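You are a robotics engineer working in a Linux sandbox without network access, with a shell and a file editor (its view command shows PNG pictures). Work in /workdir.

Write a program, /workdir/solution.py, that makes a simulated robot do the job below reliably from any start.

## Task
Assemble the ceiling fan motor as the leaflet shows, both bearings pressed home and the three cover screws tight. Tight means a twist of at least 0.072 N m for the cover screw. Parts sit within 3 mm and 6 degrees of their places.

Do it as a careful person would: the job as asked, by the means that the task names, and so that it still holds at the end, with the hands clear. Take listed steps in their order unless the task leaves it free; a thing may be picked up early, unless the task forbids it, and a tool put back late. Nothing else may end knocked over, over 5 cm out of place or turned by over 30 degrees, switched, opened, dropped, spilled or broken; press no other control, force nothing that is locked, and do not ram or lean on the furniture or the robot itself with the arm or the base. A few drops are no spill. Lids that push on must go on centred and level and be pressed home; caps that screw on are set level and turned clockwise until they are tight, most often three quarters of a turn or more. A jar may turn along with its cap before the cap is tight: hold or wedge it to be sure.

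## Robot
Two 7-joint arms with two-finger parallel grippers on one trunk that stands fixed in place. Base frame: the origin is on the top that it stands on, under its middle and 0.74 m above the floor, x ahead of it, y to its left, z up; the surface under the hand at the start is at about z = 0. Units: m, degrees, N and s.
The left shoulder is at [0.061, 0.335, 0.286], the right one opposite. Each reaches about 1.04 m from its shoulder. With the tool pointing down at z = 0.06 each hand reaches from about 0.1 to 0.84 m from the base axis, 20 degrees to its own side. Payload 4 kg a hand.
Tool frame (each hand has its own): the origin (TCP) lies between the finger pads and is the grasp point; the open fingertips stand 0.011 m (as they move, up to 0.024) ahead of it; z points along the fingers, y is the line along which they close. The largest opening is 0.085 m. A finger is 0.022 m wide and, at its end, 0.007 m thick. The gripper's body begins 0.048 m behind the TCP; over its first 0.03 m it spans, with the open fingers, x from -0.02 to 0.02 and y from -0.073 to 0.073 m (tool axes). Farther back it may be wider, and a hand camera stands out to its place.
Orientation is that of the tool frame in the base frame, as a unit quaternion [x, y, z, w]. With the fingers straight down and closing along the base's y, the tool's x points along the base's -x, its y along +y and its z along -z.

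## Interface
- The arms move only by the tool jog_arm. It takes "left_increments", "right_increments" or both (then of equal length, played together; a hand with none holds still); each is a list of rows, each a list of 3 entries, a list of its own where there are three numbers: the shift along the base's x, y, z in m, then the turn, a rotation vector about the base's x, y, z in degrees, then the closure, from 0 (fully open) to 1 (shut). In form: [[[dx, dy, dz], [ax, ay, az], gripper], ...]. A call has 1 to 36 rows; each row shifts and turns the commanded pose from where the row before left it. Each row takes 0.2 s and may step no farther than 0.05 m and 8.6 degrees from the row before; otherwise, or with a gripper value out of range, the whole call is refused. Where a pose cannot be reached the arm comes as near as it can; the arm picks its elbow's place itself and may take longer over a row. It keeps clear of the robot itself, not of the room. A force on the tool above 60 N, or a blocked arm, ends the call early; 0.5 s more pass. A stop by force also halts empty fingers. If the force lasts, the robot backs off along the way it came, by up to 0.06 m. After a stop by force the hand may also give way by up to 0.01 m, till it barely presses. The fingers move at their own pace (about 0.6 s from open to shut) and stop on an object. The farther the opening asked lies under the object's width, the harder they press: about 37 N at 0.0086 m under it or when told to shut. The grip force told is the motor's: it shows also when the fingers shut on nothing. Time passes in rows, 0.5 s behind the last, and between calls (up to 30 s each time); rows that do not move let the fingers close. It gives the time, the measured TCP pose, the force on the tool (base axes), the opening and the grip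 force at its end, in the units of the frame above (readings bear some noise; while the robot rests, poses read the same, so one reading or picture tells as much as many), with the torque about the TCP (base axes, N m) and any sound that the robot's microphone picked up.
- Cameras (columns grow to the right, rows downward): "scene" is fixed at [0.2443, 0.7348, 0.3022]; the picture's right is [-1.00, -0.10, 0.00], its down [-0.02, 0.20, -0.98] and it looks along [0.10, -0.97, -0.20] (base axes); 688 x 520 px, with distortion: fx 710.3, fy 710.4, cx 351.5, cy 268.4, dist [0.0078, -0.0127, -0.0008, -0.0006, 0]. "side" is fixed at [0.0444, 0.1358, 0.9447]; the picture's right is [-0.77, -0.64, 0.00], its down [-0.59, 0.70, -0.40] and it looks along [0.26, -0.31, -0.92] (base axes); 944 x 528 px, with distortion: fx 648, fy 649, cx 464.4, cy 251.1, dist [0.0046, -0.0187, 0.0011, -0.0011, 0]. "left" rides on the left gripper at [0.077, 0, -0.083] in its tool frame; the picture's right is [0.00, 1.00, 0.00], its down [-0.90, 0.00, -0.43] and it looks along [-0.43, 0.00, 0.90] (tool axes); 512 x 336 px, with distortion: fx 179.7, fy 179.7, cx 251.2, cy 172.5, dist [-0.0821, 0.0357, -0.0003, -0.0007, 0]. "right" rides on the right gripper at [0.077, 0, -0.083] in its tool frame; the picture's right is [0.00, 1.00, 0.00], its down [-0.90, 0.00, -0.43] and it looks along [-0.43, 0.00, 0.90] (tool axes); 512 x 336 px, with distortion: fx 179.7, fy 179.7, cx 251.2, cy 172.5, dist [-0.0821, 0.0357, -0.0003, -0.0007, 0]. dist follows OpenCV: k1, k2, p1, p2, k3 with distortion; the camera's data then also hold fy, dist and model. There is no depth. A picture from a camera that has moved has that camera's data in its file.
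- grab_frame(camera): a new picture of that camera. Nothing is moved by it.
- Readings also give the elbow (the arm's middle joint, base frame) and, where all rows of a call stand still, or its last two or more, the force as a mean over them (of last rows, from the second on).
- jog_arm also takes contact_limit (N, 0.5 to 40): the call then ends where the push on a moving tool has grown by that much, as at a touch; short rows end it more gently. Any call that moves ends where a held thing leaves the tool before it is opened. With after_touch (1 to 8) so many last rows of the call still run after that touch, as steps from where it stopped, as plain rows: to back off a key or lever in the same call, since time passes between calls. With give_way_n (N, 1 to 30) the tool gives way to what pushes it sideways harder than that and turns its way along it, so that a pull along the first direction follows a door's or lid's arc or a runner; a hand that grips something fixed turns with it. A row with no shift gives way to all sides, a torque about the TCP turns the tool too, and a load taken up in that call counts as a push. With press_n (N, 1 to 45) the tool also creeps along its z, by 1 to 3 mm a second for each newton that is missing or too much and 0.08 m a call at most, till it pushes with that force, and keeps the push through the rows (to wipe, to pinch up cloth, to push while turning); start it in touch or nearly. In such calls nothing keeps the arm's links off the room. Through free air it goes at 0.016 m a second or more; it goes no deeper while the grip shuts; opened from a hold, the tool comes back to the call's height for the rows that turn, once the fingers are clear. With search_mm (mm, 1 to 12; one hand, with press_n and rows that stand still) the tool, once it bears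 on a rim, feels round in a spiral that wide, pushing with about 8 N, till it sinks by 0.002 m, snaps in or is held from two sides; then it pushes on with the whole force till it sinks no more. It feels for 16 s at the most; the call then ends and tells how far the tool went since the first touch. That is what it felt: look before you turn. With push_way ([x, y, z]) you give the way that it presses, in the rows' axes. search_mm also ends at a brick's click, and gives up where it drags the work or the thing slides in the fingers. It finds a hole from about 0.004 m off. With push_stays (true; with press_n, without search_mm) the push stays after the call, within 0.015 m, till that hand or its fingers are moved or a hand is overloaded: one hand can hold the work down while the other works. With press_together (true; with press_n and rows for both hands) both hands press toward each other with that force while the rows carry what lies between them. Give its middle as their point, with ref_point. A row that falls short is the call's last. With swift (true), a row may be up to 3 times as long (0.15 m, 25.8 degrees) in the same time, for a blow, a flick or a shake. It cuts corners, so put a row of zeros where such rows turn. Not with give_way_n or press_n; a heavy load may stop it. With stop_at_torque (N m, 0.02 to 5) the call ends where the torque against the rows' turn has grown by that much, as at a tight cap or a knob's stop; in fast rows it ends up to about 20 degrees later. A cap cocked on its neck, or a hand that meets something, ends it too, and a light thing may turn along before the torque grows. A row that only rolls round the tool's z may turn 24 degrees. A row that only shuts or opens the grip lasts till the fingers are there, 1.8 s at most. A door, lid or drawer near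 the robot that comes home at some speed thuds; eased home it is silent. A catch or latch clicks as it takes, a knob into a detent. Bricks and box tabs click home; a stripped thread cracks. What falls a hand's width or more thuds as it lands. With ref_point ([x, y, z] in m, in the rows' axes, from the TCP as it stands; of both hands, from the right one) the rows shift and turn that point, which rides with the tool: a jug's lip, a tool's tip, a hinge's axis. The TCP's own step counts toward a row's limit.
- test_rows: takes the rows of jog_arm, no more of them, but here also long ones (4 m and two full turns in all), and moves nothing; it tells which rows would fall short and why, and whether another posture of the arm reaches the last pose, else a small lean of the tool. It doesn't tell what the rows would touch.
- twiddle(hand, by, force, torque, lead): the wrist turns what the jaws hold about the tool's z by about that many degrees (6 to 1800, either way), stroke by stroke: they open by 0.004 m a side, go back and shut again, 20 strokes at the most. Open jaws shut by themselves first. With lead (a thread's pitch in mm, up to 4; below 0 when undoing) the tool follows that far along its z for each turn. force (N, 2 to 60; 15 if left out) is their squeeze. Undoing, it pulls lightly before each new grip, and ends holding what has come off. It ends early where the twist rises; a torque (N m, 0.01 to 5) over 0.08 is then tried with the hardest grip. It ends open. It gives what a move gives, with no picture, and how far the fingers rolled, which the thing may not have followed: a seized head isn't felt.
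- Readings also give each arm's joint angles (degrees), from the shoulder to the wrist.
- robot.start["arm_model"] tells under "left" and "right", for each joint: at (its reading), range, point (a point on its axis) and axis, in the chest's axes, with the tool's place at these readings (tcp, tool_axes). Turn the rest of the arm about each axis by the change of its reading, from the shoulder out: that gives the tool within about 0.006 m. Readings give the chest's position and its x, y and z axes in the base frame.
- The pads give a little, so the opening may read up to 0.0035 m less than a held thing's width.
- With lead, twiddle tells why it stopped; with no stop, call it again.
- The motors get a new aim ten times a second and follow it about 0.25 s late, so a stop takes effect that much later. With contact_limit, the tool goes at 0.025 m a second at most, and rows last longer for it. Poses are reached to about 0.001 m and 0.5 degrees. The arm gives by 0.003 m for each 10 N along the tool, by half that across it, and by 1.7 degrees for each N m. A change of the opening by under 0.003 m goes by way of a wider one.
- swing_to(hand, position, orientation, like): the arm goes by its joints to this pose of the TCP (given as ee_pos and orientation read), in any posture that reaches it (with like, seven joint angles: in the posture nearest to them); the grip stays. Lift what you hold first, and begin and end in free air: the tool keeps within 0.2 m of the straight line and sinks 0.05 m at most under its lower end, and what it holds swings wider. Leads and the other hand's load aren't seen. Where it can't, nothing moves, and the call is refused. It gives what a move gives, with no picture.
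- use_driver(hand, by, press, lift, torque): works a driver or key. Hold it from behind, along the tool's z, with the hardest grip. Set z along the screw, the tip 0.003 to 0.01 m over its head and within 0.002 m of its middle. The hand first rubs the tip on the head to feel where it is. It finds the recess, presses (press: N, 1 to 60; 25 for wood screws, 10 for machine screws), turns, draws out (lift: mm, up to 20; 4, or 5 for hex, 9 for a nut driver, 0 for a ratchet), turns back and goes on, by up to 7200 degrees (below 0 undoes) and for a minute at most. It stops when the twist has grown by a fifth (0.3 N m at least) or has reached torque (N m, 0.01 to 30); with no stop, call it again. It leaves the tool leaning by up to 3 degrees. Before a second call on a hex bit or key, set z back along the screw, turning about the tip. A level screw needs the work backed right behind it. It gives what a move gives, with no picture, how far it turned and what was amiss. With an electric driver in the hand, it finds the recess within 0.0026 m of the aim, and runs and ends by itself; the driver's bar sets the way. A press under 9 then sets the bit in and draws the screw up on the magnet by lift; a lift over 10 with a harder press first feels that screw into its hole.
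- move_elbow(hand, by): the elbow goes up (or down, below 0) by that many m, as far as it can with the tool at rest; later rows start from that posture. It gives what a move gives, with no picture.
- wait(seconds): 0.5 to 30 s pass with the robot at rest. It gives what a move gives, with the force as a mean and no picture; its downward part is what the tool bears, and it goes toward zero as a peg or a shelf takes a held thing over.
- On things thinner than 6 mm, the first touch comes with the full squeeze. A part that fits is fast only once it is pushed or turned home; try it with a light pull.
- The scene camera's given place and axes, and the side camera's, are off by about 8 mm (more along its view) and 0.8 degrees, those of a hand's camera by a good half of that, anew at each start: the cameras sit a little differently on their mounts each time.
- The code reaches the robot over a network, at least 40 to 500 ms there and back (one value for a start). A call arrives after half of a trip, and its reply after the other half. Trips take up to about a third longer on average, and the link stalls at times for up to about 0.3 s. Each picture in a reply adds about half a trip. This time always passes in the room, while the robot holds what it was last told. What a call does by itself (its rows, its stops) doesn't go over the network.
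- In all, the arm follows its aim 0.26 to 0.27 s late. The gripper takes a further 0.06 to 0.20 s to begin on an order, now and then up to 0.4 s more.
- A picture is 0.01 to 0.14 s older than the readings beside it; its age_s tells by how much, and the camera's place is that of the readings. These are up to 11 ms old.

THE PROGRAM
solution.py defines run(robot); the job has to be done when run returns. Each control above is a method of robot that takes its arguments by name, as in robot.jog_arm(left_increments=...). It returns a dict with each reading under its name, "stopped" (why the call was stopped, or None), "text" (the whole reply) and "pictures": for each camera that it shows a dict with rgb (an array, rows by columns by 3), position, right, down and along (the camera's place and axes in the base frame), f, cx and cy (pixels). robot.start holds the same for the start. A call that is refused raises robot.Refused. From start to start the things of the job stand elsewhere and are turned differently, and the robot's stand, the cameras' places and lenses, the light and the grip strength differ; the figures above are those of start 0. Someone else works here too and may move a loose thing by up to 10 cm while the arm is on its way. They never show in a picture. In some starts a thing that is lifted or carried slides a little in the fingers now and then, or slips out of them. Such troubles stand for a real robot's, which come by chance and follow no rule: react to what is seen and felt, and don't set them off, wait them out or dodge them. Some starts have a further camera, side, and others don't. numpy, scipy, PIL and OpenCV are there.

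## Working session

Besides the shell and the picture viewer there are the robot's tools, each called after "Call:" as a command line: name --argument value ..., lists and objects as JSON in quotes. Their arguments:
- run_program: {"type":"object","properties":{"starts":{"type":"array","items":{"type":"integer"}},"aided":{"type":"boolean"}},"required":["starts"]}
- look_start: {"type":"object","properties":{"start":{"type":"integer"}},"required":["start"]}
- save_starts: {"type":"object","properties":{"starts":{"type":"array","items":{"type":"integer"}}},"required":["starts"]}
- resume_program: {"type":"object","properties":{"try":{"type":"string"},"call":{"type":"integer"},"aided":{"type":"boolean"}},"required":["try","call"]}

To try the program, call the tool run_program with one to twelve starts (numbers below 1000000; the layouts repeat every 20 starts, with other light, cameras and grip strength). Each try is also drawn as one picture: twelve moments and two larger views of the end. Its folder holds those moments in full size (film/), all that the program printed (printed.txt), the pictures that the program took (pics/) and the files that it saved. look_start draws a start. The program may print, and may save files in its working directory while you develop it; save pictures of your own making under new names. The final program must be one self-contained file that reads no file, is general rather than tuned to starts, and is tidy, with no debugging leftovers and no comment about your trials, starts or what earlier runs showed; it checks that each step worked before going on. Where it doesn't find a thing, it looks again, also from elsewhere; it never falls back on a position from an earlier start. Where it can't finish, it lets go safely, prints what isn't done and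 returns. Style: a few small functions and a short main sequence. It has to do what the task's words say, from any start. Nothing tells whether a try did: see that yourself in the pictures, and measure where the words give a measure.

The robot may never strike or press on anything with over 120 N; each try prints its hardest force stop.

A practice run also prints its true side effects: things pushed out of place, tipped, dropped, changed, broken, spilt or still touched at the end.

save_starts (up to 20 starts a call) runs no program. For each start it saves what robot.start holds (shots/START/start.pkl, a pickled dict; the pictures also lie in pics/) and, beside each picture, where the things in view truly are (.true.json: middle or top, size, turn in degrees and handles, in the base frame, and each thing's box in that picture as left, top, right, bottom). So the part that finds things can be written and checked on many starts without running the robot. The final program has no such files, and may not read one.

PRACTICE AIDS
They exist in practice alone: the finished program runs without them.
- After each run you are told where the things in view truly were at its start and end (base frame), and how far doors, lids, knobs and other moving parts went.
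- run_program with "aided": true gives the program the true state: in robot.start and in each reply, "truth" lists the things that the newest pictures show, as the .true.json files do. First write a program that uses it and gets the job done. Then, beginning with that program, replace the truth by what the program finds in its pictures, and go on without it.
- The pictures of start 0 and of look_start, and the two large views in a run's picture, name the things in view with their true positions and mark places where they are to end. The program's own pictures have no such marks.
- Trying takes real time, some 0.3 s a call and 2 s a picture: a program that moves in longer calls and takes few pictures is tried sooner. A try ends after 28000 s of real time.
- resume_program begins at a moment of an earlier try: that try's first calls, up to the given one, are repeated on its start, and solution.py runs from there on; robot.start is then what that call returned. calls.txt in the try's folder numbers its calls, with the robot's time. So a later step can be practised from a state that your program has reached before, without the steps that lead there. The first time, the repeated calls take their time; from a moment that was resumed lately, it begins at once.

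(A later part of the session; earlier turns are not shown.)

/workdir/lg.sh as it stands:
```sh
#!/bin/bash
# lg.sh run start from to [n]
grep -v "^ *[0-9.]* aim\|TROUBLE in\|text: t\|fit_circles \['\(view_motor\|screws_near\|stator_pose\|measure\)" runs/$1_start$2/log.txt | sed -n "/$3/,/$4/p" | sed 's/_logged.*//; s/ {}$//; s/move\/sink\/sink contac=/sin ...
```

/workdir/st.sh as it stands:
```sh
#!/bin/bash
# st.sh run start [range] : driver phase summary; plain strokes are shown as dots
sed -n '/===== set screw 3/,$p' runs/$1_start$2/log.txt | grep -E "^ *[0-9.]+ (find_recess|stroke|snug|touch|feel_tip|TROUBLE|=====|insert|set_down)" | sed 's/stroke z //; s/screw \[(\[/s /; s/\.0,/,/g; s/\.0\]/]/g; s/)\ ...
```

Call:
run_program --starts '[60,61,62,63,64,65,66,68,69,70,71,72]' --aided true

```text
start 60: the program ran to its end; ended at 1510 s after 955 calls; force stops 0; side effects: none; picture: runs/033_start60/film.png
truly, at the start (base frame, m): rotor ring middle [0.251, -0.306, 0.009], turned 102.0 degrees; wound stator middle [0.43, -0.264, 0.061], turned -81.0 degrees; upper motor cover middle [0.415, 0.145, 0.021], turned -70.0 degrees; grey dust seal middle [0.231, -0.133, 0.005], turned 180.0 degrees; small black bearing middle [0.201, 0.006, 0.005], turned 68.0 degrees; large red bearing middle [0.187, 0.086, 0.006], turned 75.0 degrees; cover screw middle [0.505, -0.035, 0.041], turned -90.0 degrees; cover screw middle [0.505, -0.065, 0.041], turned -90.0 degrees; cover screw middle [0.505, -0.095, 0.041], turned -90.0 degrees; yellow screwdriver middle [0.505, -0.128, 0.083], turned -90.0 degrees; stator block middle [0.43, -0.264, 0.008], turned -81.0 degrees; ceiling fan motor leaflet middle [0.637, -0.08, 0.133], turned -90.0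 degrees; lower motor cover middle [0.36, -0.08, 0.018], turned -90.0 degrees; yellow sleeve middle [0.32, 0.31, 0.03], turned -90.0 degrees; black sleeve middle [0.32, 0.35, 0.03], turned -90.0 degrees; red sleeve middle [0.32, 0.39, 0.03], turned -90.0 degrees
truly, at the end (base frame, m): rotor ring middle [0.358, -0.08, 0.036], turned 72.0 degrees; wound stator middle [0.359, -0.08, 0.066], turned -52.0 degrees; upper motor cover middle [0.358, -0.08, 0.057], turned -91.0 degrees; grey dust seal middle [0.358, -0.081, 0.083], turned -165.0 degrees; small black bearing middle [0.359, -0.08, 0.013], turned 37.0 degrees; large red bearing middle [0.359, -0.08, 0.06], turned 44.0 degrees; cover screw middle [0.285, -0.079, 0.038], turned 155.0 degrees; cover screw middle [0.395, -0.145, 0.038], turned 96.0 degrees; cover screw middle [0.397, -0.017, 0.038], turned -142.0 degrees; yellow screwdriver middle [0.504, -0.129, 0.083], turned -90.0 degrees; lower motor cover middle [0.359, -0.08, 0.018], turned -91.0 degrees; ceiling fan motor leaflet middle [0.637, -0.08, 0.133], turned -90.0 degrees; stator block middle [0.428, -0.265, 0.008], turned -81.0 degrees; large stator middle [0.36, 0.57, 0.061], turned -90.0 degrees
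The motor is assembled.
t 1509.8 real 2402

start 61: the program ran to its end; ended at 1846 s after 1148 calls; force stops 0; side effects: none; picture: runs/033_start61/film.png
truly, at the start (base frame, m): rotor ring middle [0.204, -0.28, 0.009], turned 20.0 degrees; wound stator middle [0.448, -0.332, 0.061], turned -109.0 degrees; upper motor cover middle [0.419, 0.141, 0.021], turned -74.0 degrees; grey dust seal middle [0.465, -0.225, 0.005], turned -128.0 degrees; small black bearing middle [0.24, 0.102, 0.005], turned -173.0 degrees; large red bearing middle [0.204, -0.091, 0.006], turned -160.0 degrees; cover screw middle [0.505, -0.035, 0.041], turned -90.0 degrees; cover screw middle [0.505, -0.065, 0.041], turned -90.0 degrees; cover screw middle [0.505, -0.095, 0.041], turned -90.0 degrees; yellow screwdriver middle [0.505, -0.128, 0.083], turned -90.0 degrees; ceiling fan motor leaflet middle [0.637, -0.08, 0.133], turned -90.0 degrees; lower motor cover middle [0.36, -0.08, 0.018], turned -90.0 degrees; yellow sleeve middle [0.32, 0.31, 0.03], turned -90.0 degrees; stator block middle [0.448, -0.332, 0.008], turned -109.0 degrees; black sleeve middle [0.32, 0.35, 0.03], turned -90.0 degrees; sleeve rack middle [0.32, 0.37, 0.014], turned -90.0 degrees
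truly, at the end (base frame, m): rotor ring middle [0.36, -0.08, 0.036], turned 55.0 degrees; wound stator middle [0.36, -0.08, 0.066], turned -61.0 degrees; upper motor cover middle [0.359, -0.08, 0.057], turned -88.0 degrees; grey dust seal middle [0.36, -0.081, 0.083], turned -68.0 degrees; small black bearing middle [0.36, -0.08, 0.013], turned 174.0 degrees; large red bearing middle [0.36, -0.08, 0.06], turned -128.0 degrees; cover screw middle [0.286, -0.084, 0.038], turned 147.0 degrees; cover screw middle [0.4, -0.143, 0.038], turned 98.0 degrees; cover screw middle [0.394, -0.015, 0.038], turned -147.0 degrees; yellow screwdriver middle [0.504, -0.129, 0.083], turned -99.0 degrees; lower motor cover middle [0.36, -0.08, 0.018], turned -87.0 degrees; ceiling fan motor leaflet middle [0.637, -0.08, 0.133], turned -90.0 degrees; stator block middle [0.447, -0.331, 0.008], turned -108.0 degrees; large stator middle [0.36, 0.57, 0.061], turned -90.0 degrees
[tighten screw 2] Trouble: the bit has slipped off the screw
[fit the dust seal] Trouble: the fingers missed the dust seal
The motor is assembled.
t 1846.2 real 3012

start 62: the program ran to its end; ended at 1521 s after 981 calls; force stops 0; side effects: none; picture: runs/033_start62/film.png
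truly, at the start (base frame, m): rotor ring middle [0.187, -0.592, 0.009], turned 164.0 degrees; wound stator middle [0.459, -0.609, 0.056], turned -86.0 degrees; upper motor cover middle [0.423, -0.142, 0.021], turned -79.0 degrees; grey dust seal middle [0.151, -0.381, 0.005], turned 120.0 degrees; small black bearing middle [0.288, -0.184, 0.005], turned 179.0 degrees; large red bearing middle [0.208, -0.23, 0.006], turned -36.0 degrees; cover screw middle [0.505, -0.335, 0.041], turned -90.0 degrees; cover screw middle [0.505, -0.365, 0.041], turned -90.0 degrees; cover screw middle [0.505, -0.395, 0.041], turned -90.0 degrees; yellow screwdriver middle [0.505, -0.428, 0.083], turned -90.0 degrees; stator block middle [0.473, -0.518, 0.008], turned -91.0 degrees; ceiling fan motor leaflet middle [0.637, -0.38, 0.133], turned -90.0 degrees; yellow sleeve middle [0.32, 0.01, 0.03], turned -90.0 degrees; lower motor cover middle [0.36, -0.38, 0.018], turned -90.0 degrees; black sleeve middle [0.32, 0.05, 0.03], turned -90.0 degrees; red sleeve middle [0.32, 0.09, 0.03], turned -90.0 degrees
truly, at the end (base frame, m): rotor ring middle [0.36, -0.38, 0.036], turned -137.0 degrees; wound stator middle [0.359, -0.379, 0.066], turned -18.0 degrees; upper motor cover middle [0.36, -0.379, 0.057], turned -92.0 degrees; grey dust seal middle [0.36, -0.379, 0.083], turned -164.0 degrees; small black bearing middle [0.36, -0.38, 0.013], turned 148.0 degrees; large red bearing middle [0.36, -0.379, 0.06], turned -53.0 degrees; cover screw middle [0.286, -0.377, 0.038], turned 153.0 degrees; cover screw middle [0.394, -0.445, 0.038], turned 94.0 degrees; cover screw middle [0.399, -0.317, 0.038], turned -149.0 degrees; yellow screwdriver middle [0.504, -0.429, 0.083], turned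 -104.0 degrees; lower motor cover middle [0.36, -0.38, 0.018], turned -92.0 degrees; stator block middle [0.473, -0.518, 0.008], turned -91.0 degrees; ceiling fan motor leaflet middle [0.637, -0.38, 0.133], turned -90.0 degrees
The motor is assembled.
t 1521.2 real 2538

start 63: the program ran to its end; ended at 1460 s after 933 calls; force stops 0; side effects: none; picture: runs/033_start63/film.png
truly, at the start (base frame, m): rotor ring middle [0.57, -0.62, 0.009], turned 57.0 degrees; wound stator middle [0.703, -0.347, 0.056], turned -118.0 degrees; upper motor cover middle [0.375, -0.161, 0.021], turned 57.0 degrees; grey dust seal middle [0.591, -0.449, 0.005], turned -77.0 degrees; small black bearing middle [0.345, -0.43, 0.005], turned 101.0 degrees; large red bearing middle [0.439, -0.487, 0.006], turned -173.0 degrees; cover screw middle [0.594, -0.162, 0.041], turned -45.0 degrees; cover screw middle [0.615, -0.184, 0.041], turned -45.0 degrees; cover screw middle [0.636, -0.205, 0.041], turned -45.0 degrees; yellow screwdriver middle [0.66, -0.228, 0.083], turned -45.0 degrees; ceiling fan motor leaflet middle [0.708, -0.094, 0.133], turned -45.0 degrees; lower motor cover middle [0.523, -0.297, 0.018], turned -45.0 degrees; yellow sleeve middle [0.219, -0.049, 0.03], turned -45.0 degrees; black sleeve middle [0.191, -0.021, 0.03], turned -45.0 degrees; red sleeve middle [0.163, 0.007, 0.03], turned -45.0 degrees; shielded bearing middle [0.24, 0.099, 0.005], turned -45.0 degrees
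truly, at the end (base frame, m): rotor ring middle [0.523, -0.297, 0.036], turned 86.0 degrees; wound stator middle [0.523, -0.297, 0.066], turned -78.0 degrees; upper motor cover middle [0.523, -0.297, 0.057], turned 74.0 degrees; grey dust seal middle [0.523, -0.297, 0.083], turned -32.0 degrees; small black bearing middle [0.523, -0.298, 0.013], turned 115.0 degrees; large red bearing middle [0.523, -0.297, 0.06], turned -159.0 degrees; cover screw middle [0.469, -0.349, 0.038], turned -153.0 degrees; cover screw middle [0.594, -0.318, 0.038], turned 140.0 degrees; cover screw middle [0.505, -0.226, 0.038], turned -100.0 degrees; yellow screwdriver middle [0.659, -0.228, 0.082], turned -45.0 degrees; lower motor cover middle [0.523, -0.298, 0.018], turned -46.0 degrees; ceiling fan motor leaflet middle [0.708, -0.094, 0.133], turned -45.0 degrees; stator leaflet middle [0.257, 0.356, 0.133], turned -45.0 degrees; stator block middle [0.752, -0.395, 0.008], turned -39.0 degrees; shielded bearing middle [0.24, 0.099, 0.005], turned -45.0 degrees
The motor is assembled.
t 1459.9 real 2501

start 64: the program ran to its end; ended at 1878 s after 1173 calls; force stops 0; side effects: none; picture: runs/033_start64/film.png
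truly, at the start (base frame, m): rotor ring middle [0.263, -0.294, 0.009], turned -158.0 degrees; wound stator middle [0.472, -0.374, 0.056], turned -107.0 degrees; upper motor cover middle [0.369, 0.144, 0.021], turned -82.0 degrees; grey dust seal middle [0.102, -0.246, 0.005], turned 139.0 degrees; small black bearing middle [0.159, 0.043, 0.005], turned -87.0 degrees; large red bearing middle [0.229, -0.145, 0.006], turned -35.0 degrees; cover screw middle [0.505, -0.035, 0.041], turned -90.0 degrees; cover screw middle [0.505, -0.065, 0.041], turned -90.0 degrees; cover screw middle [0.505, -0.095, 0.041], turned -90.0 degrees; yellow screwdriver middle [0.505, -0.128, 0.083], turned -90.0 degrees; stator block middle [0.45, -0.29, 0.008], turned -90.0 degrees; ceiling fan motor leaflet middle [0.633, -0.068, 0.133], turned -90.0 degrees; lower motor cover middle [0.36, -0.08, 0.018], turned -90.0 degrees; yellow sleeve middle [0.32, 0.31, 0.03], turned -90.0 degrees; black sleeve middle [0.32, 0.35, 0.03], turned -90.0 degrees; shielded bearing middle [0.44, 0.4, 0.005], turned -90.0 degrees
truly, at the end (base frame, m): rotor ring middle [0.36, -0.081, 0.036], turned -175.0 degrees; wound stator middle [0.36, -0.081, 0.066], turned -8.0 degrees; upper motor cover middle [0.359, -0.081, 0.057], turned -93.0 degrees; grey dust seal middle [0.36, -0.08, 0.083], turned 140.0 degrees; small black bearing middle [0.36, -0.081, 0.013], turned -105.0 degrees; large red bearing middle [0.36, -0.081, 0.06], turned -22.0 degrees; cover screw middle [0.286, -0.077, 0.038], turned 150.0 degrees; cover screw middle [0.393, -0.146, 0.038], turned 93.0 degrees; cover screw middle [0.4, -0.018, 0.038], turned -145.0 degrees; yellow screwdriver middle [0.502, -0.128, 0.082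], turned -104.0 degrees; lower motor cover middle [0.36, -0.081, 0.018], turned -93.0 degrees; ceiling fan motor leaflet middle [0.633, -0.068, 0.133], turned -90.0 degrees; stator block middle [0.45, -0.29, 0.008], turned -90.0 degrees; large stator middle [0.36, 0.57, 0.061], turned -90.0 degrees
[fit the upper cover] Trouble: the upper cover did not come up
The motor is assembled.
t 1878.0 real 3050

start 65: the program ran to its end; ended at 1819 s after 1012 calls; force stops 0; side effects: none; picture: runs/033_start65/film.png
truly, at the start (base frame, m): rotor ring middle [0.218, -0.261, 0.009], turned -85.0 degrees; wound stator middle [0.445, -0.372, 0.056], turned 68.0 degrees; upper motor cover middle [0.287, 0.138, 0.021], turned 106.0 degrees; grey dust seal middle [0.435, -0.21, 0.005], turned -154.0 degrees; small black bearing middle [0.125, -0.057, 0.005], turned 20.0 degrees; large red bearing middle [0.212, -0.011, 0.006], turned 86.0 degrees; cover screw middle [0.505, -0.035, 0.041], turned -90.0 degrees; cover screw middle [0.505, -0.065, 0.041], turned -90.0 degrees; cover screw middle [0.505, -0.095, 0.041], turned -90.0 degrees; yellow screwdriver middle [0.505, -0.128, 0.083], turned -90.0 degrees; stator block middle [0.454, -0.292, 0.008], turned -94.0 degrees; ceiling fan motor leaflet middle [0.637, -0.08, 0.133], turned -90.0 degrees; lower motor cover middle [0.36, -0.08, 0.018], turned -90.0 degrees; yellow sleeve middle [0.32, 0.31, 0.03], turned -90.0 degrees; black sleeve middle [0.32, 0.35, 0.03], turned -90.0 degrees; red sleeve middle [0.32, 0.39, 0.03], turned -90.0 degrees
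truly, at the end (base frame, m): rotor ring middle [0.36, -0.079, 0.036], turned -102.0 degrees; wound stator middle [0.361, -0.08, 0.066], turned 43.0 degrees; upper motor cover middle [0.361, -0.08, 0.057], turned 29.0 degrees; grey dust seal middle [0.361, -0.08, 0.083], turned -79.0 degrees; small black bearing middle [0.36, -0.08, 0.013], turned 49.0 degrees; large red bearing middle [0.361, -0.08, 0.06], turned 129.0 degrees; cover screw middle [0.286, -0.078, 0.038], turned 153.0 degrees; cover screw middle [0.396, -0.145, 0.038], turned 98.0 degrees; cover screw middle [0.399, -0.017, 0.038], turned -144.0 degrees; yellow screwdriver middle [0.505, -0.129, 0.083], turned -97.0 degrees; lower motor cover middle [0.36, -0.08, 0.018], turned -91.0 degrees; ceiling fan motor leaflet middle [0.637, -0.08, 0.133], turned -90.0 degrees; stator block middle [0.454, -0.292, 0.008], turned -94.0 degrees; large stator middle [0.36, 0.57, 0.061], turned -90.0 degrees
[tighten screw 2] Trouble: the bit has slipped off the screw
The motor is assembled.
t 1819.2 real 2769

start 66: the program ran to its end; ended at 1780 s after 1154 calls; force stops 0; side effects: none; picture: runs/033_start66/film.png
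truly, at the start (base frame, m): rotor ring middle [0.518, -0.592, 0.009], turned -89.0 degrees; wound stator middle [0.765, -0.431, 0.056], turned 93.0 degrees; upper motor cover middle [0.409, -0.138, 0.021], turned -137.0 degrees; grey dust seal middle [0.375, -0.49, 0.005], turned -91.0 degrees; small black bearing middle [0.212, -0.141, 0.005], turned 47.0 degrees; large red bearing middle [0.276, -0.241, 0.006], turned -8.0 degrees; cover screw middle [0.594, -0.162, 0.041], turned -45.0 degrees; cover screw middle [0.615, -0.184, 0.041], turned -45.0 degrees; cover screw middle [0.636, -0.205, 0.041], turned -45.0 degrees; ceiling fan motor leaflet middle [0.715, -0.098, 0.133], turned -44.0 degrees; yellow screwdriver middle [0.66, -0.228, 0.083], turned -45.0 degrees; lower motor cover middle [0.523, -0.297, 0.018], turned -45.0 degrees; shielded bearing middle [0.24, 0.099, 0.005], turned -45.0 degrees; red sleeve middle [0.163, 0.007, 0.03], turned -45.0 degrees; stator block middle [0.714, -0.366, 0.008], turned -44.0 degrees
truly, at the end (base frame, m): rotor ring middle [0.523, -0.297, 0.036], turned -61.0 degrees; wound stator middle [0.523, -0.297, 0.066], turned 131.0 degrees; upper motor cover middle [0.523, -0.297, 0.057], turned -166.0 degrees; grey dust seal middle [0.522, -0.297, 0.083], turned -57.0 degrees; small black bearing middle [0.522, -0.297, 0.013], turned 1.0 degrees; large red bearing middle [0.523, -0.297, 0.06], turned -42.0 degrees; cover screw middle [0.469, -0.348, 0.038], turned -168.0 degrees; cover screw middle [0.594, -0.317, 0.038], turned 140.0 degrees; yellow screwdriver middle [0.659, -0.23, 0.082], turned -58.0 degrees; lower motor cover middle [0.522, -0.297, 0.018], turned -46.0 degrees; ceiling fan motor leaflet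 middle [0.715, -0.098, 0.133], turned -44.0 degrees; stator block middle [0.714, -0.366, 0.008], turned -44.0 degrees; stator leaflet middle [0.257, 0.356, 0.133], turned -45.0 degrees; shielded bearing middle [0.24, 0.099, 0.005], turned -45.0 degrees
[tighten screw 1] Trouble: the bit has slipped off the screw
[fit the dust seal] Trouble: the dust seal does not go in
The motor is assembled.
t 1779.6 real 3014

start 68: the program ran to its end; ended at 1549 s after 1032 calls; force stops 0; side effects: none; picture: runs/033_start68/film.png
truly, at the start (base frame, m): rotor ring middle [0.163, -0.57, 0.009], turned 28.0 degrees; wound stator middle [0.415, -0.609, 0.056], turned 65.0 degrees; upper motor cover middle [0.411, -0.178, 0.021], turned 81.0 degrees; grey dust seal middle [0.133, -0.398, 0.005], turned 57.0 degrees; small black bearing middle [0.251, -0.238, 0.005], turned -26.0 degrees; large red bearing middle [0.174, -0.312, 0.006], turned 140.0 degrees; cover screw middle [0.505, -0.335, 0.041], turned -90.0 degrees; cover screw middle [0.505, -0.365, 0.041], turned -90.0 degrees; cover screw middle [0.505, -0.395, 0.041], turned -90.0 degrees; yellow screwdriver middle [0.505, -0.428, 0.083], turned -90.0 degrees; stator block middle [0.471, -0.532, 0.008], turned -107.0 degrees; shielded bearing middle [0.44, 0.1, 0.005], turned -90.0 degrees; yellow sleeve middle [0.32, 0.01, 0.03], turned -90.0 degrees; lower motor cover middle [0.36, -0.38, 0.018], turned -90.0 degrees; black sleeve middle [0.32, 0.05, 0.03], turned -90.0 degrees; red sleeve middle [0.32, 0.09, 0.03], turned -90.0 degrees
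truly, at the end (base frame, m): rotor ring middle [0.359, -0.379, 0.036], turned 88.0 degrees; wound stator middle [0.36, -0.379, 0.066], turned 7.0 degrees; upper motor cover middle [0.36, -0.38, 0.057], turned 28.0 degrees; grey dust seal middle [0.36, -0.379, 0.083], turned 118.0 degrees; small black bearing middle [0.359, -0.379, 0.013], turned -29.0 degrees; large red bearing middle [0.36, -0.379, 0.06], turned 138.0 degrees; cover screw middle [0.285, -0.376, 0.038], turned 154.0 degrees; cover screw middle [0.394, -0.445, 0.038], turned 96.0 degrees; cover screw middle [0.399, -0.317, 0.038], turned -160.0 degrees; yellow screwdriver middle [0.504, -0.43, 0.083], turned -92.0 degrees; lower motor cover middle [0.359, -0.379, 0.018], turned -92.0 degrees; ceiling fan motor leaflet middle [0.637, -0.38, 0.133], turned -90.0 degrees; stator block middle [0.471, -0.532, 0.008], turned -107.0 degrees
The motor is assembled.
t 1549.3 real 2662

start 69: the program ran to its end; ended at 1453 s after 985 calls; force stops 0; side effects: none; picture: runs/033_start69/film.png
truly, at the start (base frame, m): rotor ring middle [0.589, -0.619, 0.009], turned -111.0 degrees; wound stator middle [0.736, -0.399, 0.061], turned -35.0 degrees; upper motor cover middle [0.385, -0.112, 0.021], turned -34.0 degrees; grey dust seal middle [0.495, -0.445, 0.005], turned -78.0 degrees; small black bearing middle [0.311, -0.338, 0.005], turned 167.0 degrees; large red bearing middle [0.221, -0.361, 0.006], turned 129.0 degrees; cover screw middle [0.594, -0.163, 0.041], turned -45.0 degrees; cover screw middle [0.615, -0.184, 0.041], turned -45.0 degrees; cover screw middle [0.636, -0.205, 0.041], turned -45.0 degrees; yellow screwdriver middle [0.66, -0.228, 0.083], turned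 -45.0 degrees; ceiling fan motor leaflet middle [0.717, -0.1, 0.133], turned -43.0 degrees; lower motor cover middle [0.523, -0.297, 0.018], turned -45.0 degrees; yellow sleeve middle [0.219, -0.049, 0.03], turned -45.0 degrees; black sleeve middle [0.191, -0.021, 0.03], turned -45.0 degrees; shielded bearing middle [0.24, 0.099, 0.005], turned -45.0 degrees; stator block middle [0.736, -0.399, 0.008], turned -35.0 degrees
truly, at the end (base frame, m): rotor ring middle [0.522, -0.296, 0.036], turned -80.0 degrees; wound stator middle [0.522, -0.296, 0.066], turned 9.0 degrees; upper motor cover middle [0.522, -0.296, 0.057], turned -46.0 degrees; grey dust seal middle [0.523, -0.297, 0.083], turned 11.0 degrees; small black bearing middle [0.522, -0.296, 0.013], turned 167.0 degrees; large red bearing middle [0.522, -0.296, 0.06], turned 142.0 degrees; cover screw middle [0.469, -0.348, 0.038], turned -160.0 degrees; cover screw middle [0.593, -0.316, 0.038], turned -130.0 degrees; cover screw middle [0.504, -0.225, 0.038], turned -106.0 degrees; yellow screwdriver middle [0.661, -0.229, 0.083], turned -47.0 degrees; lower motor cover middle [0.522, -0.296, 0.018], turned -46.0 degrees; ceiling fan motor leaflet middle [0.717, -0.1, 0.133], turned -43.0 degrees; stator leaflet middle [0.257, 0.356, 0.133], turned -45.0 degrees; stator block middle [0.735, -0.398, 0.008], turned -35.0 degrees; shielded bearing middle [0.24, 0.099, 0.005], turned -45.0 degrees
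[put the screwdriver back] Trouble: the screwdriver does not stand in its hole
The motor is assembled.
t 1453.1 real 2454

start 70: the program ran to its end; ended at 1794 s after 1196 calls; force stops 0; side effects: none; picture: runs/033_start70/film.png
truly, at the start (base frame, m): rotor ring middle [0.269, -0.289, 0.009], turned -93.0 degrees; wound stator middle [0.444, -0.37, 0.056], turned -137.0 degrees; upper motor cover middle [0.431, 0.129, 0.021], turned 85.0 degrees; grey dust seal middle [0.149, -0.131, 0.005], turned 115.0 degrees; small black bearing middle [0.245, 0.244, 0.005], turned -71.0 degrees; large red bearing middle [0.262, 0.046, 0.006], turned 60.0 degrees; cover screw middle [0.505, -0.035, 0.041], turned -90.0 degrees; cover screw middle [0.505, -0.065, 0.041], turned -90.0 degrees; cover screw middle [0.505, -0.095, 0.041], turned -90.0 degrees; yellow screwdriver middle [0.505, -0.128, 0.083], turned -90.0 degrees; stator block middle [0.45, -0.29, 0.008], turned -90.0 degrees; ceiling fan motor leaflet middle [0.638, -0.077, 0.133], turned -90.0 degrees; lower motor cover middle [0.36, -0.08, 0.018], turned -90.0 degrees; yellow sleeve middle [0.32, 0.31, 0.03], turned -90.0 degrees; black sleeve middle [0.32, 0.35, 0.03], turned -90.0 degrees; red sleeve middle [0.32, 0.39, 0.03], turned -90.0 degrees
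truly, at the end (base frame, m): rotor ring middle [0.359, -0.081, 0.036], turned -93.0 degrees; wound stator middle [0.359, -0.081, 0.066], turned -7.0 degrees; upper motor cover middle [0.359, -0.081, 0.057], turned 29.0 degrees; grey dust seal middle [0.359, -0.081, 0.083], turned 103.0 degrees; small black bearing middle [0.359, -0.081, 0.013], turned -102.0 degrees; large red bearing middle [0.359, -0.081, 0.06], turned 121.0 degrees; cover screw middle [0.285, -0.08, 0.038], turned 144.0 degrees; cover screw middle [0.397, -0.017, 0.038], turned -147.0 degrees; yellow screwdriver middle [0.504, -0.129, 0.083], turned -104.0 degrees; lower motor cover middle [0.359, -0.081, 0.018], turned -91.0 degrees; ceiling fan motor leaflet middle [0.638, -0.077, 0.133], turned -90.0 degrees; stator block middle [0.45, -0.29, 0.008], turned -90.0 degrees; large stator middle [0.36, 0.57, 0.061], turned -90.0 degrees
[press the red bearing home] Trouble: the fingers missed the large red bearing
[fit the upper cover] Trouble: the holes of the two covers do not line up
[fit the dust seal] Trouble: the dust seal does not go in
The motor is assembled.
t 1794.1 real 2869

start 71: the program ran to its end; ended at 1465 s after 969 calls; force stops 0; side effects: none; picture: runs/033_start71/film.png
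truly, at the start (base frame, m): rotor ring middle [0.292, -0.305, 0.009], turned 112.0 degrees; wound stator middle [0.456, -0.262, 0.061], turned -92.0 degrees; upper motor cover middle [0.412, 0.154, 0.021], turned -76.0 degrees; grey dust seal middle [0.113, -0.046, 0.005], turned 50.0 degrees; small black bearing middle [0.226, -0.124, 0.005], turned 115.0 degrees; large red bearing middle [0.222, 0.155, 0.006], turned 47.0 degrees; cover screw middle [0.505, -0.035, 0.041], turned -90.0 degrees; cover screw middle [0.505, -0.065, 0.041], turned -90.0 degrees; cover screw middle [0.505, -0.095, 0.041], turned -90.0 degrees; yellow screwdriver middle [0.505, -0.128, 0.083], turned -90.0 degrees; stator block middle [0.456, -0.262, 0.008], turned -92.0 degrees; ceiling fan motor leaflet middle [0.637, -0.08, 0.133], turned -90.0 degrees; lower motor cover middle [0.36, -0.08, 0.018], turned -90.0 degrees; yellow sleeve middle [0.32, 0.31, 0.03], turned -90.0 degrees; black sleeve middle [0.32, 0.35, 0.03], turned -90.0 degrees; red sleeve middle [0.32, 0.39, 0.03], turned -90.0 degrees
truly, at the end (base frame, m): rotor ring middle [0.359, -0.08, 0.036], turned 141.0 degrees; wound stator middle [0.359, -0.081, 0.066], turned -63.0 degrees; upper motor cover middle [0.359, -0.081, 0.057], turned -90.0 degrees; grey dust seal middle [0.358, -0.081, 0.083], turned 81.0 degrees; small black bearing middle [0.359, -0.081, 0.013], turned 145.0 degrees; large red bearing middle [0.359, -0.081, 0.06], turned 16.0 degrees; cover screw middle [0.285, -0.08, 0.038], turned 159.0 degrees; cover screw middle [0.396, -0.145, 0.038], turned 97.0 degrees; cover screw middle [0.396, -0.017, 0.038], turned -141.0 degrees; yellow screwdriver middle [0.504, -0.129, 0.083], turned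 -89.0 degrees; lower motor cover middle [0.359, -0.081, 0.018], turned -90.0 degrees; ceiling fan motor leaflet middle [0.637, -0.08, 0.133], turned -90.0 degrees; stator block middle [0.454, -0.262, 0.008], turned -92.0 degrees; large stator middle [0.36, 0.57, 0.061], turned -90.0 degrees
The motor is assembled.
t 1465.0 real 2539

start 72: the program ran to its end; ended at 1556 s after 959 calls; force stops 0; side effects: none; picture: runs/033_start72/film.png
truly, at the start (base frame, m): rotor ring middle [0.236, -0.296, 0.009], turned -176.0 degrees; wound stator middle [0.412, -0.309, 0.056], turned 176.0 degrees; upper motor cover middle [0.367, 0.162, 0.021], turned -178.0 degrees; grey dust seal middle [0.139, -0.133, 0.005], turned 1.0 degrees; small black bearing middle [0.187, 0.049, 0.005], turned 10.0 degrees; large red bearing middle [0.121, 0.116, 0.006], turned 130.0 degrees; cover screw middle [0.505, -0.035, 0.041], turned -90.0 degrees; cover screw middle [0.505, -0.065, 0.041], turned -90.0 degrees; cover screw middle [0.505, -0.095, 0.041], turned -90.0 degrees; yellow screwdriver middle [0.505, -0.128, 0.083], turned -90.0 degrees; stator block middle [0.47, -0.272, 0.008], turned -116.0 degrees; ceiling fan motor leaflet middle [0.637, -0.08, 0.133], turned -90.0 degrees; lower motor cover middle [0.36, -0.08, 0.018], turned -90.0 degrees; yellow sleeve middle [0.32, 0.31, 0.03], turned -90.0 degrees; black sleeve middle [0.32, 0.35, 0.03], turned -90.0 degrees; red sleeve middle [0.32, 0.39, 0.03], turned -90.0 degrees
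truly, at the end (base frame, m): rotor ring middle [0.359, -0.08, 0.036], turned -134.0 degrees; wound stator middle [0.359, -0.08, 0.066], turned -162.0 degrees; upper motor cover middle [0.359, -0.08, 0.057], turned 149.0 degrees; grey dust seal middle [0.359, -0.081, 0.083], turned -29.0 degrees; small black bearing middle [0.359, -0.08, 0.013], turned 127.0 degrees; large red bearing middle [0.359, -0.08, 0.059], turned 84.0 degrees; cover screw middle [0.285, -0.078, 0.038], turned 151.0 degrees; cover screw middle [0.395, -0.145, 0.038], turned 99.0 degrees; cover screw middle [0.398, -0.017, 0.038], turned -149.0 degrees; yellow screwdriver middle [0.503, -0.128, 0.082], turned -104.0 degrees; lower motor cover middle [0.359, -0.08, 0.018], turned -91.0 degrees; ceiling fan motor leaflet middle [0.637, -0.08, 0.133], turned -90.0 degrees; stator block middle [0.47, -0.272, 0.008], turned -116.0 degrees; large stator middle [0.36, 0.57, 0.061], turned -90.0 degrees
[fit the rotor ring] Trouble: the rotor ring has slid in the fingers
The motor is assembled.
t 1556.1 real 2573
```

```bash
cd /workdir; for s in 69 61; do echo "=== $s"; ./st.sh 033 $s 1,48 | cut -c1-135; done
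```

```text
=== 69
 643.9 ===== set screw 3 True None call 507 real 867
 685.5 touch -1.1
 688.0 feel_tip held [ -0.5 0.4 130.1] w 0.0259 true mid [array([-0.3, 0.7, 52.8]
 695.6 find_recess [ 0.4712 -0.3495 0.0496] holes 226.0 [(array([-0.8, 0.5]), 0
 712.1 [48.9 48.7 48.5 48.3] off [0.1 0.1] tip [ -0.5 0.4 130.1] mid [-0.8 -0.5 52.4] s 1, -1, 42], -46, 0
47.8] 47. 46.5] 45.9] 45.6] 44.9] 44.4] 
 887.5 [44.5 44.4 44.4] off [ 0.3 -0.1] rose 1 tip [ -0.5 0.1 130.1] mid [-0.6 0.2 53.5] s 1, -1, 38], -151, 0
 890.5 snug True T [-0.01, 0.07, 0.15] mid [-0.3 0.7 53.1] s 1, 0, 38], -158, 0
 893.0 ===== tighten screw 1 True None call 648 real 1311
 898.9 find_recess [ 0.5923 -0.3131 0.0496] holes 226.3 [(array([-1.7, 1.9]), 0
 915.4 [50.1 48.9 48.7 48.5] off [ 1.7 -1.4] tip [ -0.5 0.1 130.1] mid [-0.5 -1. 52.6] s 1, -0, 42], 48, 0
47.9] 47.2] 46.8] 46.1] 45.4] 44.9] 44.5] 
1090.3 [44.5 44.4] off [0.1 0.1] rose 1 tip [ -1.1 0.1 130.1] mid [-0.6 0.7 53.5] s 1, -0, 38], -114, 0
1095.5 snug True T [-0.04, 0.09, 0.19] mid [ 0.1 0.6 53.4] s 0, -1, 38], -129, 0
1098.0 ===== tighten screw 2 True None call 759 real 1767
1103.5 find_recess [ 0.5036 -0.2251 0.0496] holes 225.1 [(array([-0.4, -0.1]), 0
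1122.8 [50.4 48.9 48.8 48.5] off [0.1 0.4] tip [ -1.1 0.1 130.1] mid [-0.4 -0.5 52.6] s 0, -1, 42], 59, 0
47.8] 47.3] 46.7] 46.1] 45.6] 45.1] 44.4] 
1298.2 [44.6 44.4 44.3] off [-0.4 -0.1] rose 1 tip [ -1.8 -0.4 130.1] mid [-0.4 0.3 53.4] s -0, -1, 38], -96, 0
1302.2 snug True T [-0.07, 0, 0.14] mid [ 0.1 0.6 53.4] s 1, -1, 38], -106, 0
1304.7 ===== tighten screw 3 True None call 873 real 2219
1312.4 touch 0.0
1314.8 feel_tip held [ -1. -0.6 130.1] w 0.0259 true mid [array([-0.5, 0.9, 53. ]
1330.3 insert screwdriver
1343.5 TROUBLE in put the screwdriver back : the screwdriver does not stand in its hole
1360.7 ===== put the screwdriver back True None call 913 real 2288
1437.1 insert dust seal
1451.7 ===== fit the dust seal True snap call 984 real 2452
=== 61
 696.8 ===== set screw 3 True None call 477 real 904
 742.3 touch -1.3
 745.0 feel_tip held [ -1. -0.1 129.5] w 0.0260 true mid [array([-1.4, -0.5, 52.5]
 753.2 find_recess [ 0.2869 -0.0794 0.0496] holes 180.4 [(array([0.9, 0.6]), 0
 773.2 [51.4 49.7 49.4 48.4] off [-0.5 -0.4] tip [ -1. -0.1 129.5] mid [-1.2 -0.7 51.9] s -1, 1, 42], 5, 0
48.2] 47.6] 47. 46.4] 45.8] 45.3] 44.5] 44.1] 
 967.4 snug True T [0.03, 0, 0.21] mid [-0.9 -0.2 52.8] s 1, -0, 38], 149, 0
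 970.2 ===== tighten screw 1 True None call 621 real 1414
 977.1 find_recess [ 0.3988 -0.145 0.0496] holes 180.7 [(array([-0.2, -1. ]), 0
 996.3 [52.1 50.6 46. 45.6] off [1. 0.1] tip [ -0.6 0.2 129.5] mid [ 0.6 -0. 52.1] s -2, 1, 42], -56, 0
1003.2 touch 0.2
1018.3 [50.9] off [-0.8 0.1] tip [ -0.9 1.2 129.7] mid [ 0.7 0.5 52.6] s 0, 1, 42], -56, 0
1025.4 touch -0.2
1042.8 [45. 44.4 43.1] off [-0.4 0.6] tip [ -0.9 1.2 129.5] mid [-3.7 -0.6 52.6] s 3, 3, 42], -31, 0
1049.5 touch 0.1
1051.2 TROUBLE in tighten screw 2 : the bit has slipped off the screw
1061.0 touch -0.1
1063.7 feel_tip held [ -6.5 -1.6 129.5] w 0.0258 true mid [array([-3. , 0. , 51.9]
1080.8 insert screwdriver
1128.1 touch -1.3
1130.8 feel_tip held [ 1. 0.4 129.9] w 0.0258 true mid [array([ 0.2, -0.4, 52.3]
1136.8 find_recess [ 0.4023 -0.1405 0.0496] holes 184.7 [(array([-0.7, 0.5]), 0
1154.1 [49.8 48.4 48.3 48. ] off [ 0.3 -0.4] tip [ 1. 0.4 129.9] mid [-0.8 0.2 52.9] s 0, -0, 42], 72, 0
47.6] 46.9] 46.2] 45.9] 45.3] 44.8] 44.2] 
1326.1 snug True T [0.04, -0.07, 0.23] mid [-0.5 -0.2 53.1] s 0, 0, 38], 100, 0
1329.2 ===== tighten screw 2 True None call 818 real 2076
1336.7 find_recess [ 0.3939 -0.0138 0.0496] holes 182.7 [(array([-0.1, 0.2]), 0
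1357.1 [50.2 48.9 48.8 48.6] off [ 0.1 -0.4] tip [ 0.4 -0.1 129.9] mid [-0.4 -0.2 52.5] s 0, 1, 42], -5, 0
47.9] 47.3] 46.7] 46. 45.4] 44.8] 44.5] 
1541.3 [44.2 44.4] off [0.3 0.1] rose 1 tip [ -0.3 0.1 129.9] mid [-0.5 0.7 53.3] s 1, 0, 38], -134, 0
1547.4 snug True T [0.01, 0.03, 0.16] mid [-0.5 0.7 53. ] s 0, 1, 38], -147, 0
1550.2 ===== tighten screw 3 True None call 930 real 2613
1559.9 touch 0.1
1562.7 feel_tip held [ 0.5 -0.6 130. ] w 0.0258 true mid [array([-0.5, -0.5, 53.3]
1579.3 insert screwdriver
1592.4 ===== put the screwdriver back True None call 957 real 2654
1640.8 TROUBLE in fit the dust seal : the fingers missed the dust seal
1828.0 insert dust seal
1844.5 ===== fit the dust seal True None call 1147 real 3010
```

```bash
cd /workdir && for s in 66 70; do echo "=== $s"; ./lg.sh 033 $s "===== put the screwdriver" "===== fit the dust" 64 170 | grep -v "fit_circles\|p0[0-9][0-9]_\|p1[0-9][0-9]_"| head -36; done
```

```text
=== 66
1551.6 ===== put the screwdriver back True None call 981 real 2635
1564.1 view_motor [ 0.5234 -0.2969  0.    ] err [1.4 0.1 0. ] tilt 0.0/0 yaws [-46.0, -166.0]
1569.7 find dust seal [ 0.3759 -0.4902  0.    ] err [ 0.9 -0.2  0. ] tilt 0.0/0
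1587.2 close_on dust seal miss [ 0.2 -0.3 -0.2] w 0.0317 grip 29.5
1590.6 look_in_hand dust seal held [-1.1  0.1 26.2] [-0.013  0.002 -1.   ] w 0.0317 err [-0.1  0.7 -1.1] tilt 0.8/0
1590.6 pick dust seal hand roll -3 tilt 0
1596.6 look_in_hand dust seal held [-3.6  0.1 24.5] [ 0.004  0.003 -1.   ] w 0.0317 err [-1.8 -0.3 -2.8] tilt 1.0/1
1602.2 #1022 sink 3.5 [0.5267, -0.2971, 0.1451] F [0.2, -0.5, 0.4] T [0.05, 0.04, -0.03] w 0.0317 row 8: touch
1604.5    sunk: foot [ 0.5236 -0.297   0.1206] F [0.2, -0.5, 0.4] T [0.05, 0.04, -0.03]
1604.5 #1023 sink 10.0 [0.5267, -0.2972, 0.1452] F [0.3, 1.0, 1.4] T [-0.01, 0.02, 0.03] w 0.0317 row 6: touch
1606.3    sunk: foot [ 0.5236 -0.2971  0.1207] F [0.3, 1.0, 1.4] T [-0.01, 0.02, 0.03]
1608.9 #1027 sink 3.5 [0.5279, -0.2971, 0.1451] F [-0.3, 0.1, 0.3] T [0.01, 0.04, 0.02] w 0.0317 row 4: touch
1610.4    sunk: foot [ 0.5248 -0.297   0.1206] F [-0.3, 0.1, 0.3] T [0.01, 0.04, 0.02]
1610.4 #1028 sink 10.0 [0.5281, -0.2971, 0.1451] F [0.0, -0.7, 0.2] T [0.01, -0.03, 0.02] w 0.0317 row 5: touch
1612.1    sunk: foot [ 0.525  -0.297   0.1206] F [0.0, -0.7, 0.2] T [0.01, -0.03, 0.02]
1617.3 #1035 sink 3.5 [0.5249, -0.2967, 0.1433] F [0.2, -0.9, 0.1] T [0.03, -0.03, 0.01] w 0.0317 row 6: touch
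1619.0    sunk: foot [ 0.5218 -0.2966  0.1188] F [0.2, -0.9, 0.1] T [0.03, -0.03, 0.01]
1619.0 #1036 sink 10.0 [0.5254, -0.2967, 0.1431] F [-0.4, -0.2, 0.7] T [0.01, 0.02, 0.02] w 0.0317 row 5: touch
1620.8    sunk: foot [ 0.5223 -0.2966  0.1186] F [-0.4, -0.2, 0.7] T [0.01, 0.02, 0.02]
1626.0 #1043 sink 3.5 [0.5271, -0.2975, 0.1448] F [0.1, 0.2, 0.4] T [-0.03, 0.02, -0.01] w 0.0317 row 3: touch
1627.2    sunk: foot [ 0.524  -0.2974  0.1203] F [0.1, 0.2, 0.4] T [-0.03, 0.02, -0.01]
1627.2 #1044 sink 10.0 [0.5285, -0.2974, 0.1452] F [-1.0, 0.3, 0.4] T [-0.02, 0.0, 0.03] w 0.0317 row 5: touch
1628.9    sunk: foot [ 0.5254 -0.2973  0.1207] F [-1.0, 0.3, 0.4] T [-0.02, 0.0, 0.03]
1633.3 #1050 sink 3.5 [0.5258, -0.2958, 0.144] F [-1.5, -0.2, -0.4] T [0.01, 0.02, 0.02] w 0.0317 row 6: touch
1635.1    sunk: foot [ 0.5227 -0.2957  0.1195] F [-1.5, -0.2, -0.4] T [0.01, 0.02, 0.02]
1635.1 #1051 sink 10.0 [0.5257, -0.2961, 0.1439] F [0.5, 0.1, 0.8] T [-0.02, -0.01, -0.01] w 0.0317 row 6: touch {'heard': 'pop'}
1636.9    sunk: foot [ 0.5226 -0.296   0.1194] F [0.5, 0.1, 0.8] T [-0.02, -0.01, -0.01]
1636.9 #1052 move/rise/insert  [0.5247, -0.2954, 0.1471] F [-0.1, -0.1, -0.1] T [0.0, 0.0, -0.04] w 0.0317  {'heard': 'snap'}
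1642.1 #1058 sink 3.5 [0.5266, -0.2975, 0.1446] F [0.7, -0.9, 0.2] T [0.0, -0.01, 0.01] w 0.0317 row 5: touch
1643.8    sunk: foot [ 0.5235 -0.2974  0.1201] F [0.7, -0.9, 0.2] T [0.0, -0.01, 0.01]
1643.8 #1059 sink 10.0 [0.5261, -0.2976, 0.1441] F [-0.8, -0.1, 0.6] T [0.02, 0.03, 0.02] w 0.0317 row 6: touch
1645.6    sunk: foot [ 0.523  -0.2975  0.1196] F [-0.8, -0.1, 0.6] T [0.02, 0.03, 0.02]
1649.9 #1065 sink 3.5 [0.5278, -0.2962, 0.1451] F [-0.3, -0.8, 1.1] T [-0.01, -0.01, -0.01] w 0.0317 row 3: touch
1651.2    sunk: foot [ 0.5247 -0.2961  0.1206] F [-0.3, -0.8, 1.1] T [-0.01, -0.01, -0.01]
1651.2 #1066 sink 10.0 [0.5279, -0.296, 0.1451] F [1.1, -0.2, 0.4] T [-0.01, 0.01, 0.01] w 0.0317 row 5: touch
1652.9    sunk: foot [ 0.5248 -0.2959  0.1206] F [1.1, -0.2, 0.4] T [-0.01, 0.01, 0.01]
=== 70
1600.2 ===== put the screwdriver back True None call 1047 real 2585
1611.9 view_motor [ 0.3591 -0.0813  0.    ] err [ 0.1 -0.3  0. ] tilt 0.0/0 yaws [-91.0, 29.0]
1615.8 find dust seal [ 0.1498 -0.1309  0.    ] err [0.8 0.1 0. ] tilt 0.0/0
1628.9 close_on dust seal miss [ 0.1 -1.2  0.2] w 0.0310 grip 38.7
1632.2 look_in_hand dust seal held [ 4.1  0.2 26.5] [-0.132 -0.002 -0.991] w 0.0310 err [ 0.8 -0.7 -0.3] tilt 0.6/0
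1632.2 pick dust seal hand roll -5 tilt 8
1637.8 look_in_hand dust seal held [ 1.7  0.3 25.9] [-0.134  0.001 -0.991] w 0.0318 err [-0.7 -2.3 -2.8] tilt 0.2/3
1644.8 #1086 sink 3.5 [0.3597, -0.0793, 0.1471] F [-0.7, -0.5, 0.6] T [-0.01, -0.02, 0.01] w 0.0318 row 8: touch
1646.9    sunk: foot [ 0.3593 -0.0811  0.1212] F [-0.7, -0.5, 0.6] T [-0.01, -0.02, 0.01]
1646.9 #1087 sink 10.0 [0.3599, -0.0791, 0.1471] F [0.0, 0.3, 0.9] T [-0.03, -0.05, 0.0] w 0.0318 row 5: touch
1648.6    sunk: foot [ 0.3595 -0.0809  0.1212] F [0.0, 0.3, 0.9] T [-0.03, -0.05, 0.0]
1651.0 #1091 sink 3.5 [0.3612, -0.0792, 0.1471] F [-0.5, -0.6, 1.0] T [-0.03, -0.02, 0.02] w 0.0318 row 4: touch
1652.4    sunk: foot [ 0.3608 -0.081   0.1212] F [-0.5, -0.6, 1.0] T [-0.03, -0.02, 0.02]
1652.4 #1092 sink 10.0 [0.3613, -0.0793, 0.1471] F [-0.1, -0.7, 0.8] T [0.04, -0.02, 0.0] w 0.0318 row 5: touch
1654.0    sunk: foot [ 0.3609 -0.0811  0.1212] F [-0.1, -0.7, 0.8] T [0.04, -0.02, 0.0]
1657.3 #1097 sink 3.5 [0.3587, -0.0788, 0.147] F [-1.1, -0.1, 0.9] T [-0.01, -0.01, -0.02] w 0.0318 row 4: touch
1658.6    sunk: foot [ 0.3583 -0.0806  0.1211] F [-1.1, -0.1, 0.9] T [-0.01, -0.01, -0.02]
1658.6 #1098 sink 10.0 [0.3588, -0.0788, 0.147] F [0.2, -0.2, 0.2] T [-0.02, 0.01, 0.0] w 0.0318 row 5: touch
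1660.3    sunk: foot [ 0.3584 -0.0806  0.1211] F [0.2, -0.2, 0.2] T [-0.02, 0.01, 0.0]
1665.2 #1105 sink 3.5 [0.3608, -0.0801, 0.1469] F [0.6, 0.4, 1.0] T [0.0, -0.02, -0.01] w 0.0318 row 4: touch
1666.6    sunk: foot [ 0.3604 -0.082   0.121 ] F [0.6, 0.4, 1.0] T [0.0, -0.02, -0.01]
1666.6 #1106 sink 10.0 [0.361, -0.0801, 0.1469] F [0.4, 0.4, 1.1] T [0.01, 0.03, -0.01] w 0.0318 row 5: touch
1668.2    sunk: foot [ 0.3606 -0.0819  0.121 ] F [0.4, 0.4, 1.1] T [0.01, 0.03, -0.01]
1673.2 #1113 sink 3.5 [0.3587, -0.0781, 0.1468] F [-1.1, -0.3, 0.5] T [-0.02, 0.04, -0.02] w 0.0318 row 5: touch
1674.8    sunk: foot [ 0.3583 -0.0799  0.1209] F [-1.1, -0.3, 0.5] T [-0.02, 0.04, -0.02]
1674.8 #1114 sink 10.0 [0.359, -0.0778, 0.1468] F [-0.5, -0.2, 1.0] T [-0.01, 0.0, -0.02] w 0.0318 row 5: touch
1676.4    sunk: foot [ 0.3586 -0.0796  0.1209] F [-0.5, -0.2, 1.0] T [-0.01, 0.0, -0.02]
1678.0 #1117 sink 3.5 [0.3597, -0.0807, 0.1459] F [0.2, 0.7, 0.3] T [-0.02, 0.02, 0.0] w 0.0318 row 5: touch
1679.7    sunk: foot [ 0.3593 -0.0825  0.12  ] F [0.2, 0.7, 0.3] T [-0.02, 0.02, 0.0]
1679.7 #1118 sink 10.0 [0.3591, -0.0809, 0.145] F [-0.3, 0.4, 1.4] T [0.01, -0.01, 0.02] w 0.0318 row 5: touch
1681.3    sunk: foot [ 0.3587 -0.0827  0.1191] F [-0.3, 0.4, 1.4] T [0.01, -0.01, 0.02]
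1684.7 #1123 sink 3.5 [0.3605, -0.078, 0.1472] F [0.0, 0.3, 1.6] T [-0.01, 0.02, -0.02] w 0.0318 row 3: touch
1685.9    sunk: foot [ 0.3601 -0.0798  0.1213] F [0.0, 0.3, 1.6] T [-0.01, 0.02, -0.02]
1685.9 #1124 sink 10.0 [0.3606, -0.0781, 0.1472] F [-0.4, -0.1, 0.4] T [-0.01, -0.02, 0.01] w 0.0318 row 5: touch
1687.5    sunk: foot [ 0.3602 -0.0799  0.1213] F [-0.4, -0.1, 0.4] T [-0.01, -0.02, 0.01]
1692.4 #1131 sink 3.5 [0.3584, -0.0808, 0.145] F [0.4, 0.0, 0.1] T [-0.03, 0.05, -0.01] w 0.0318 row 6: touch
```

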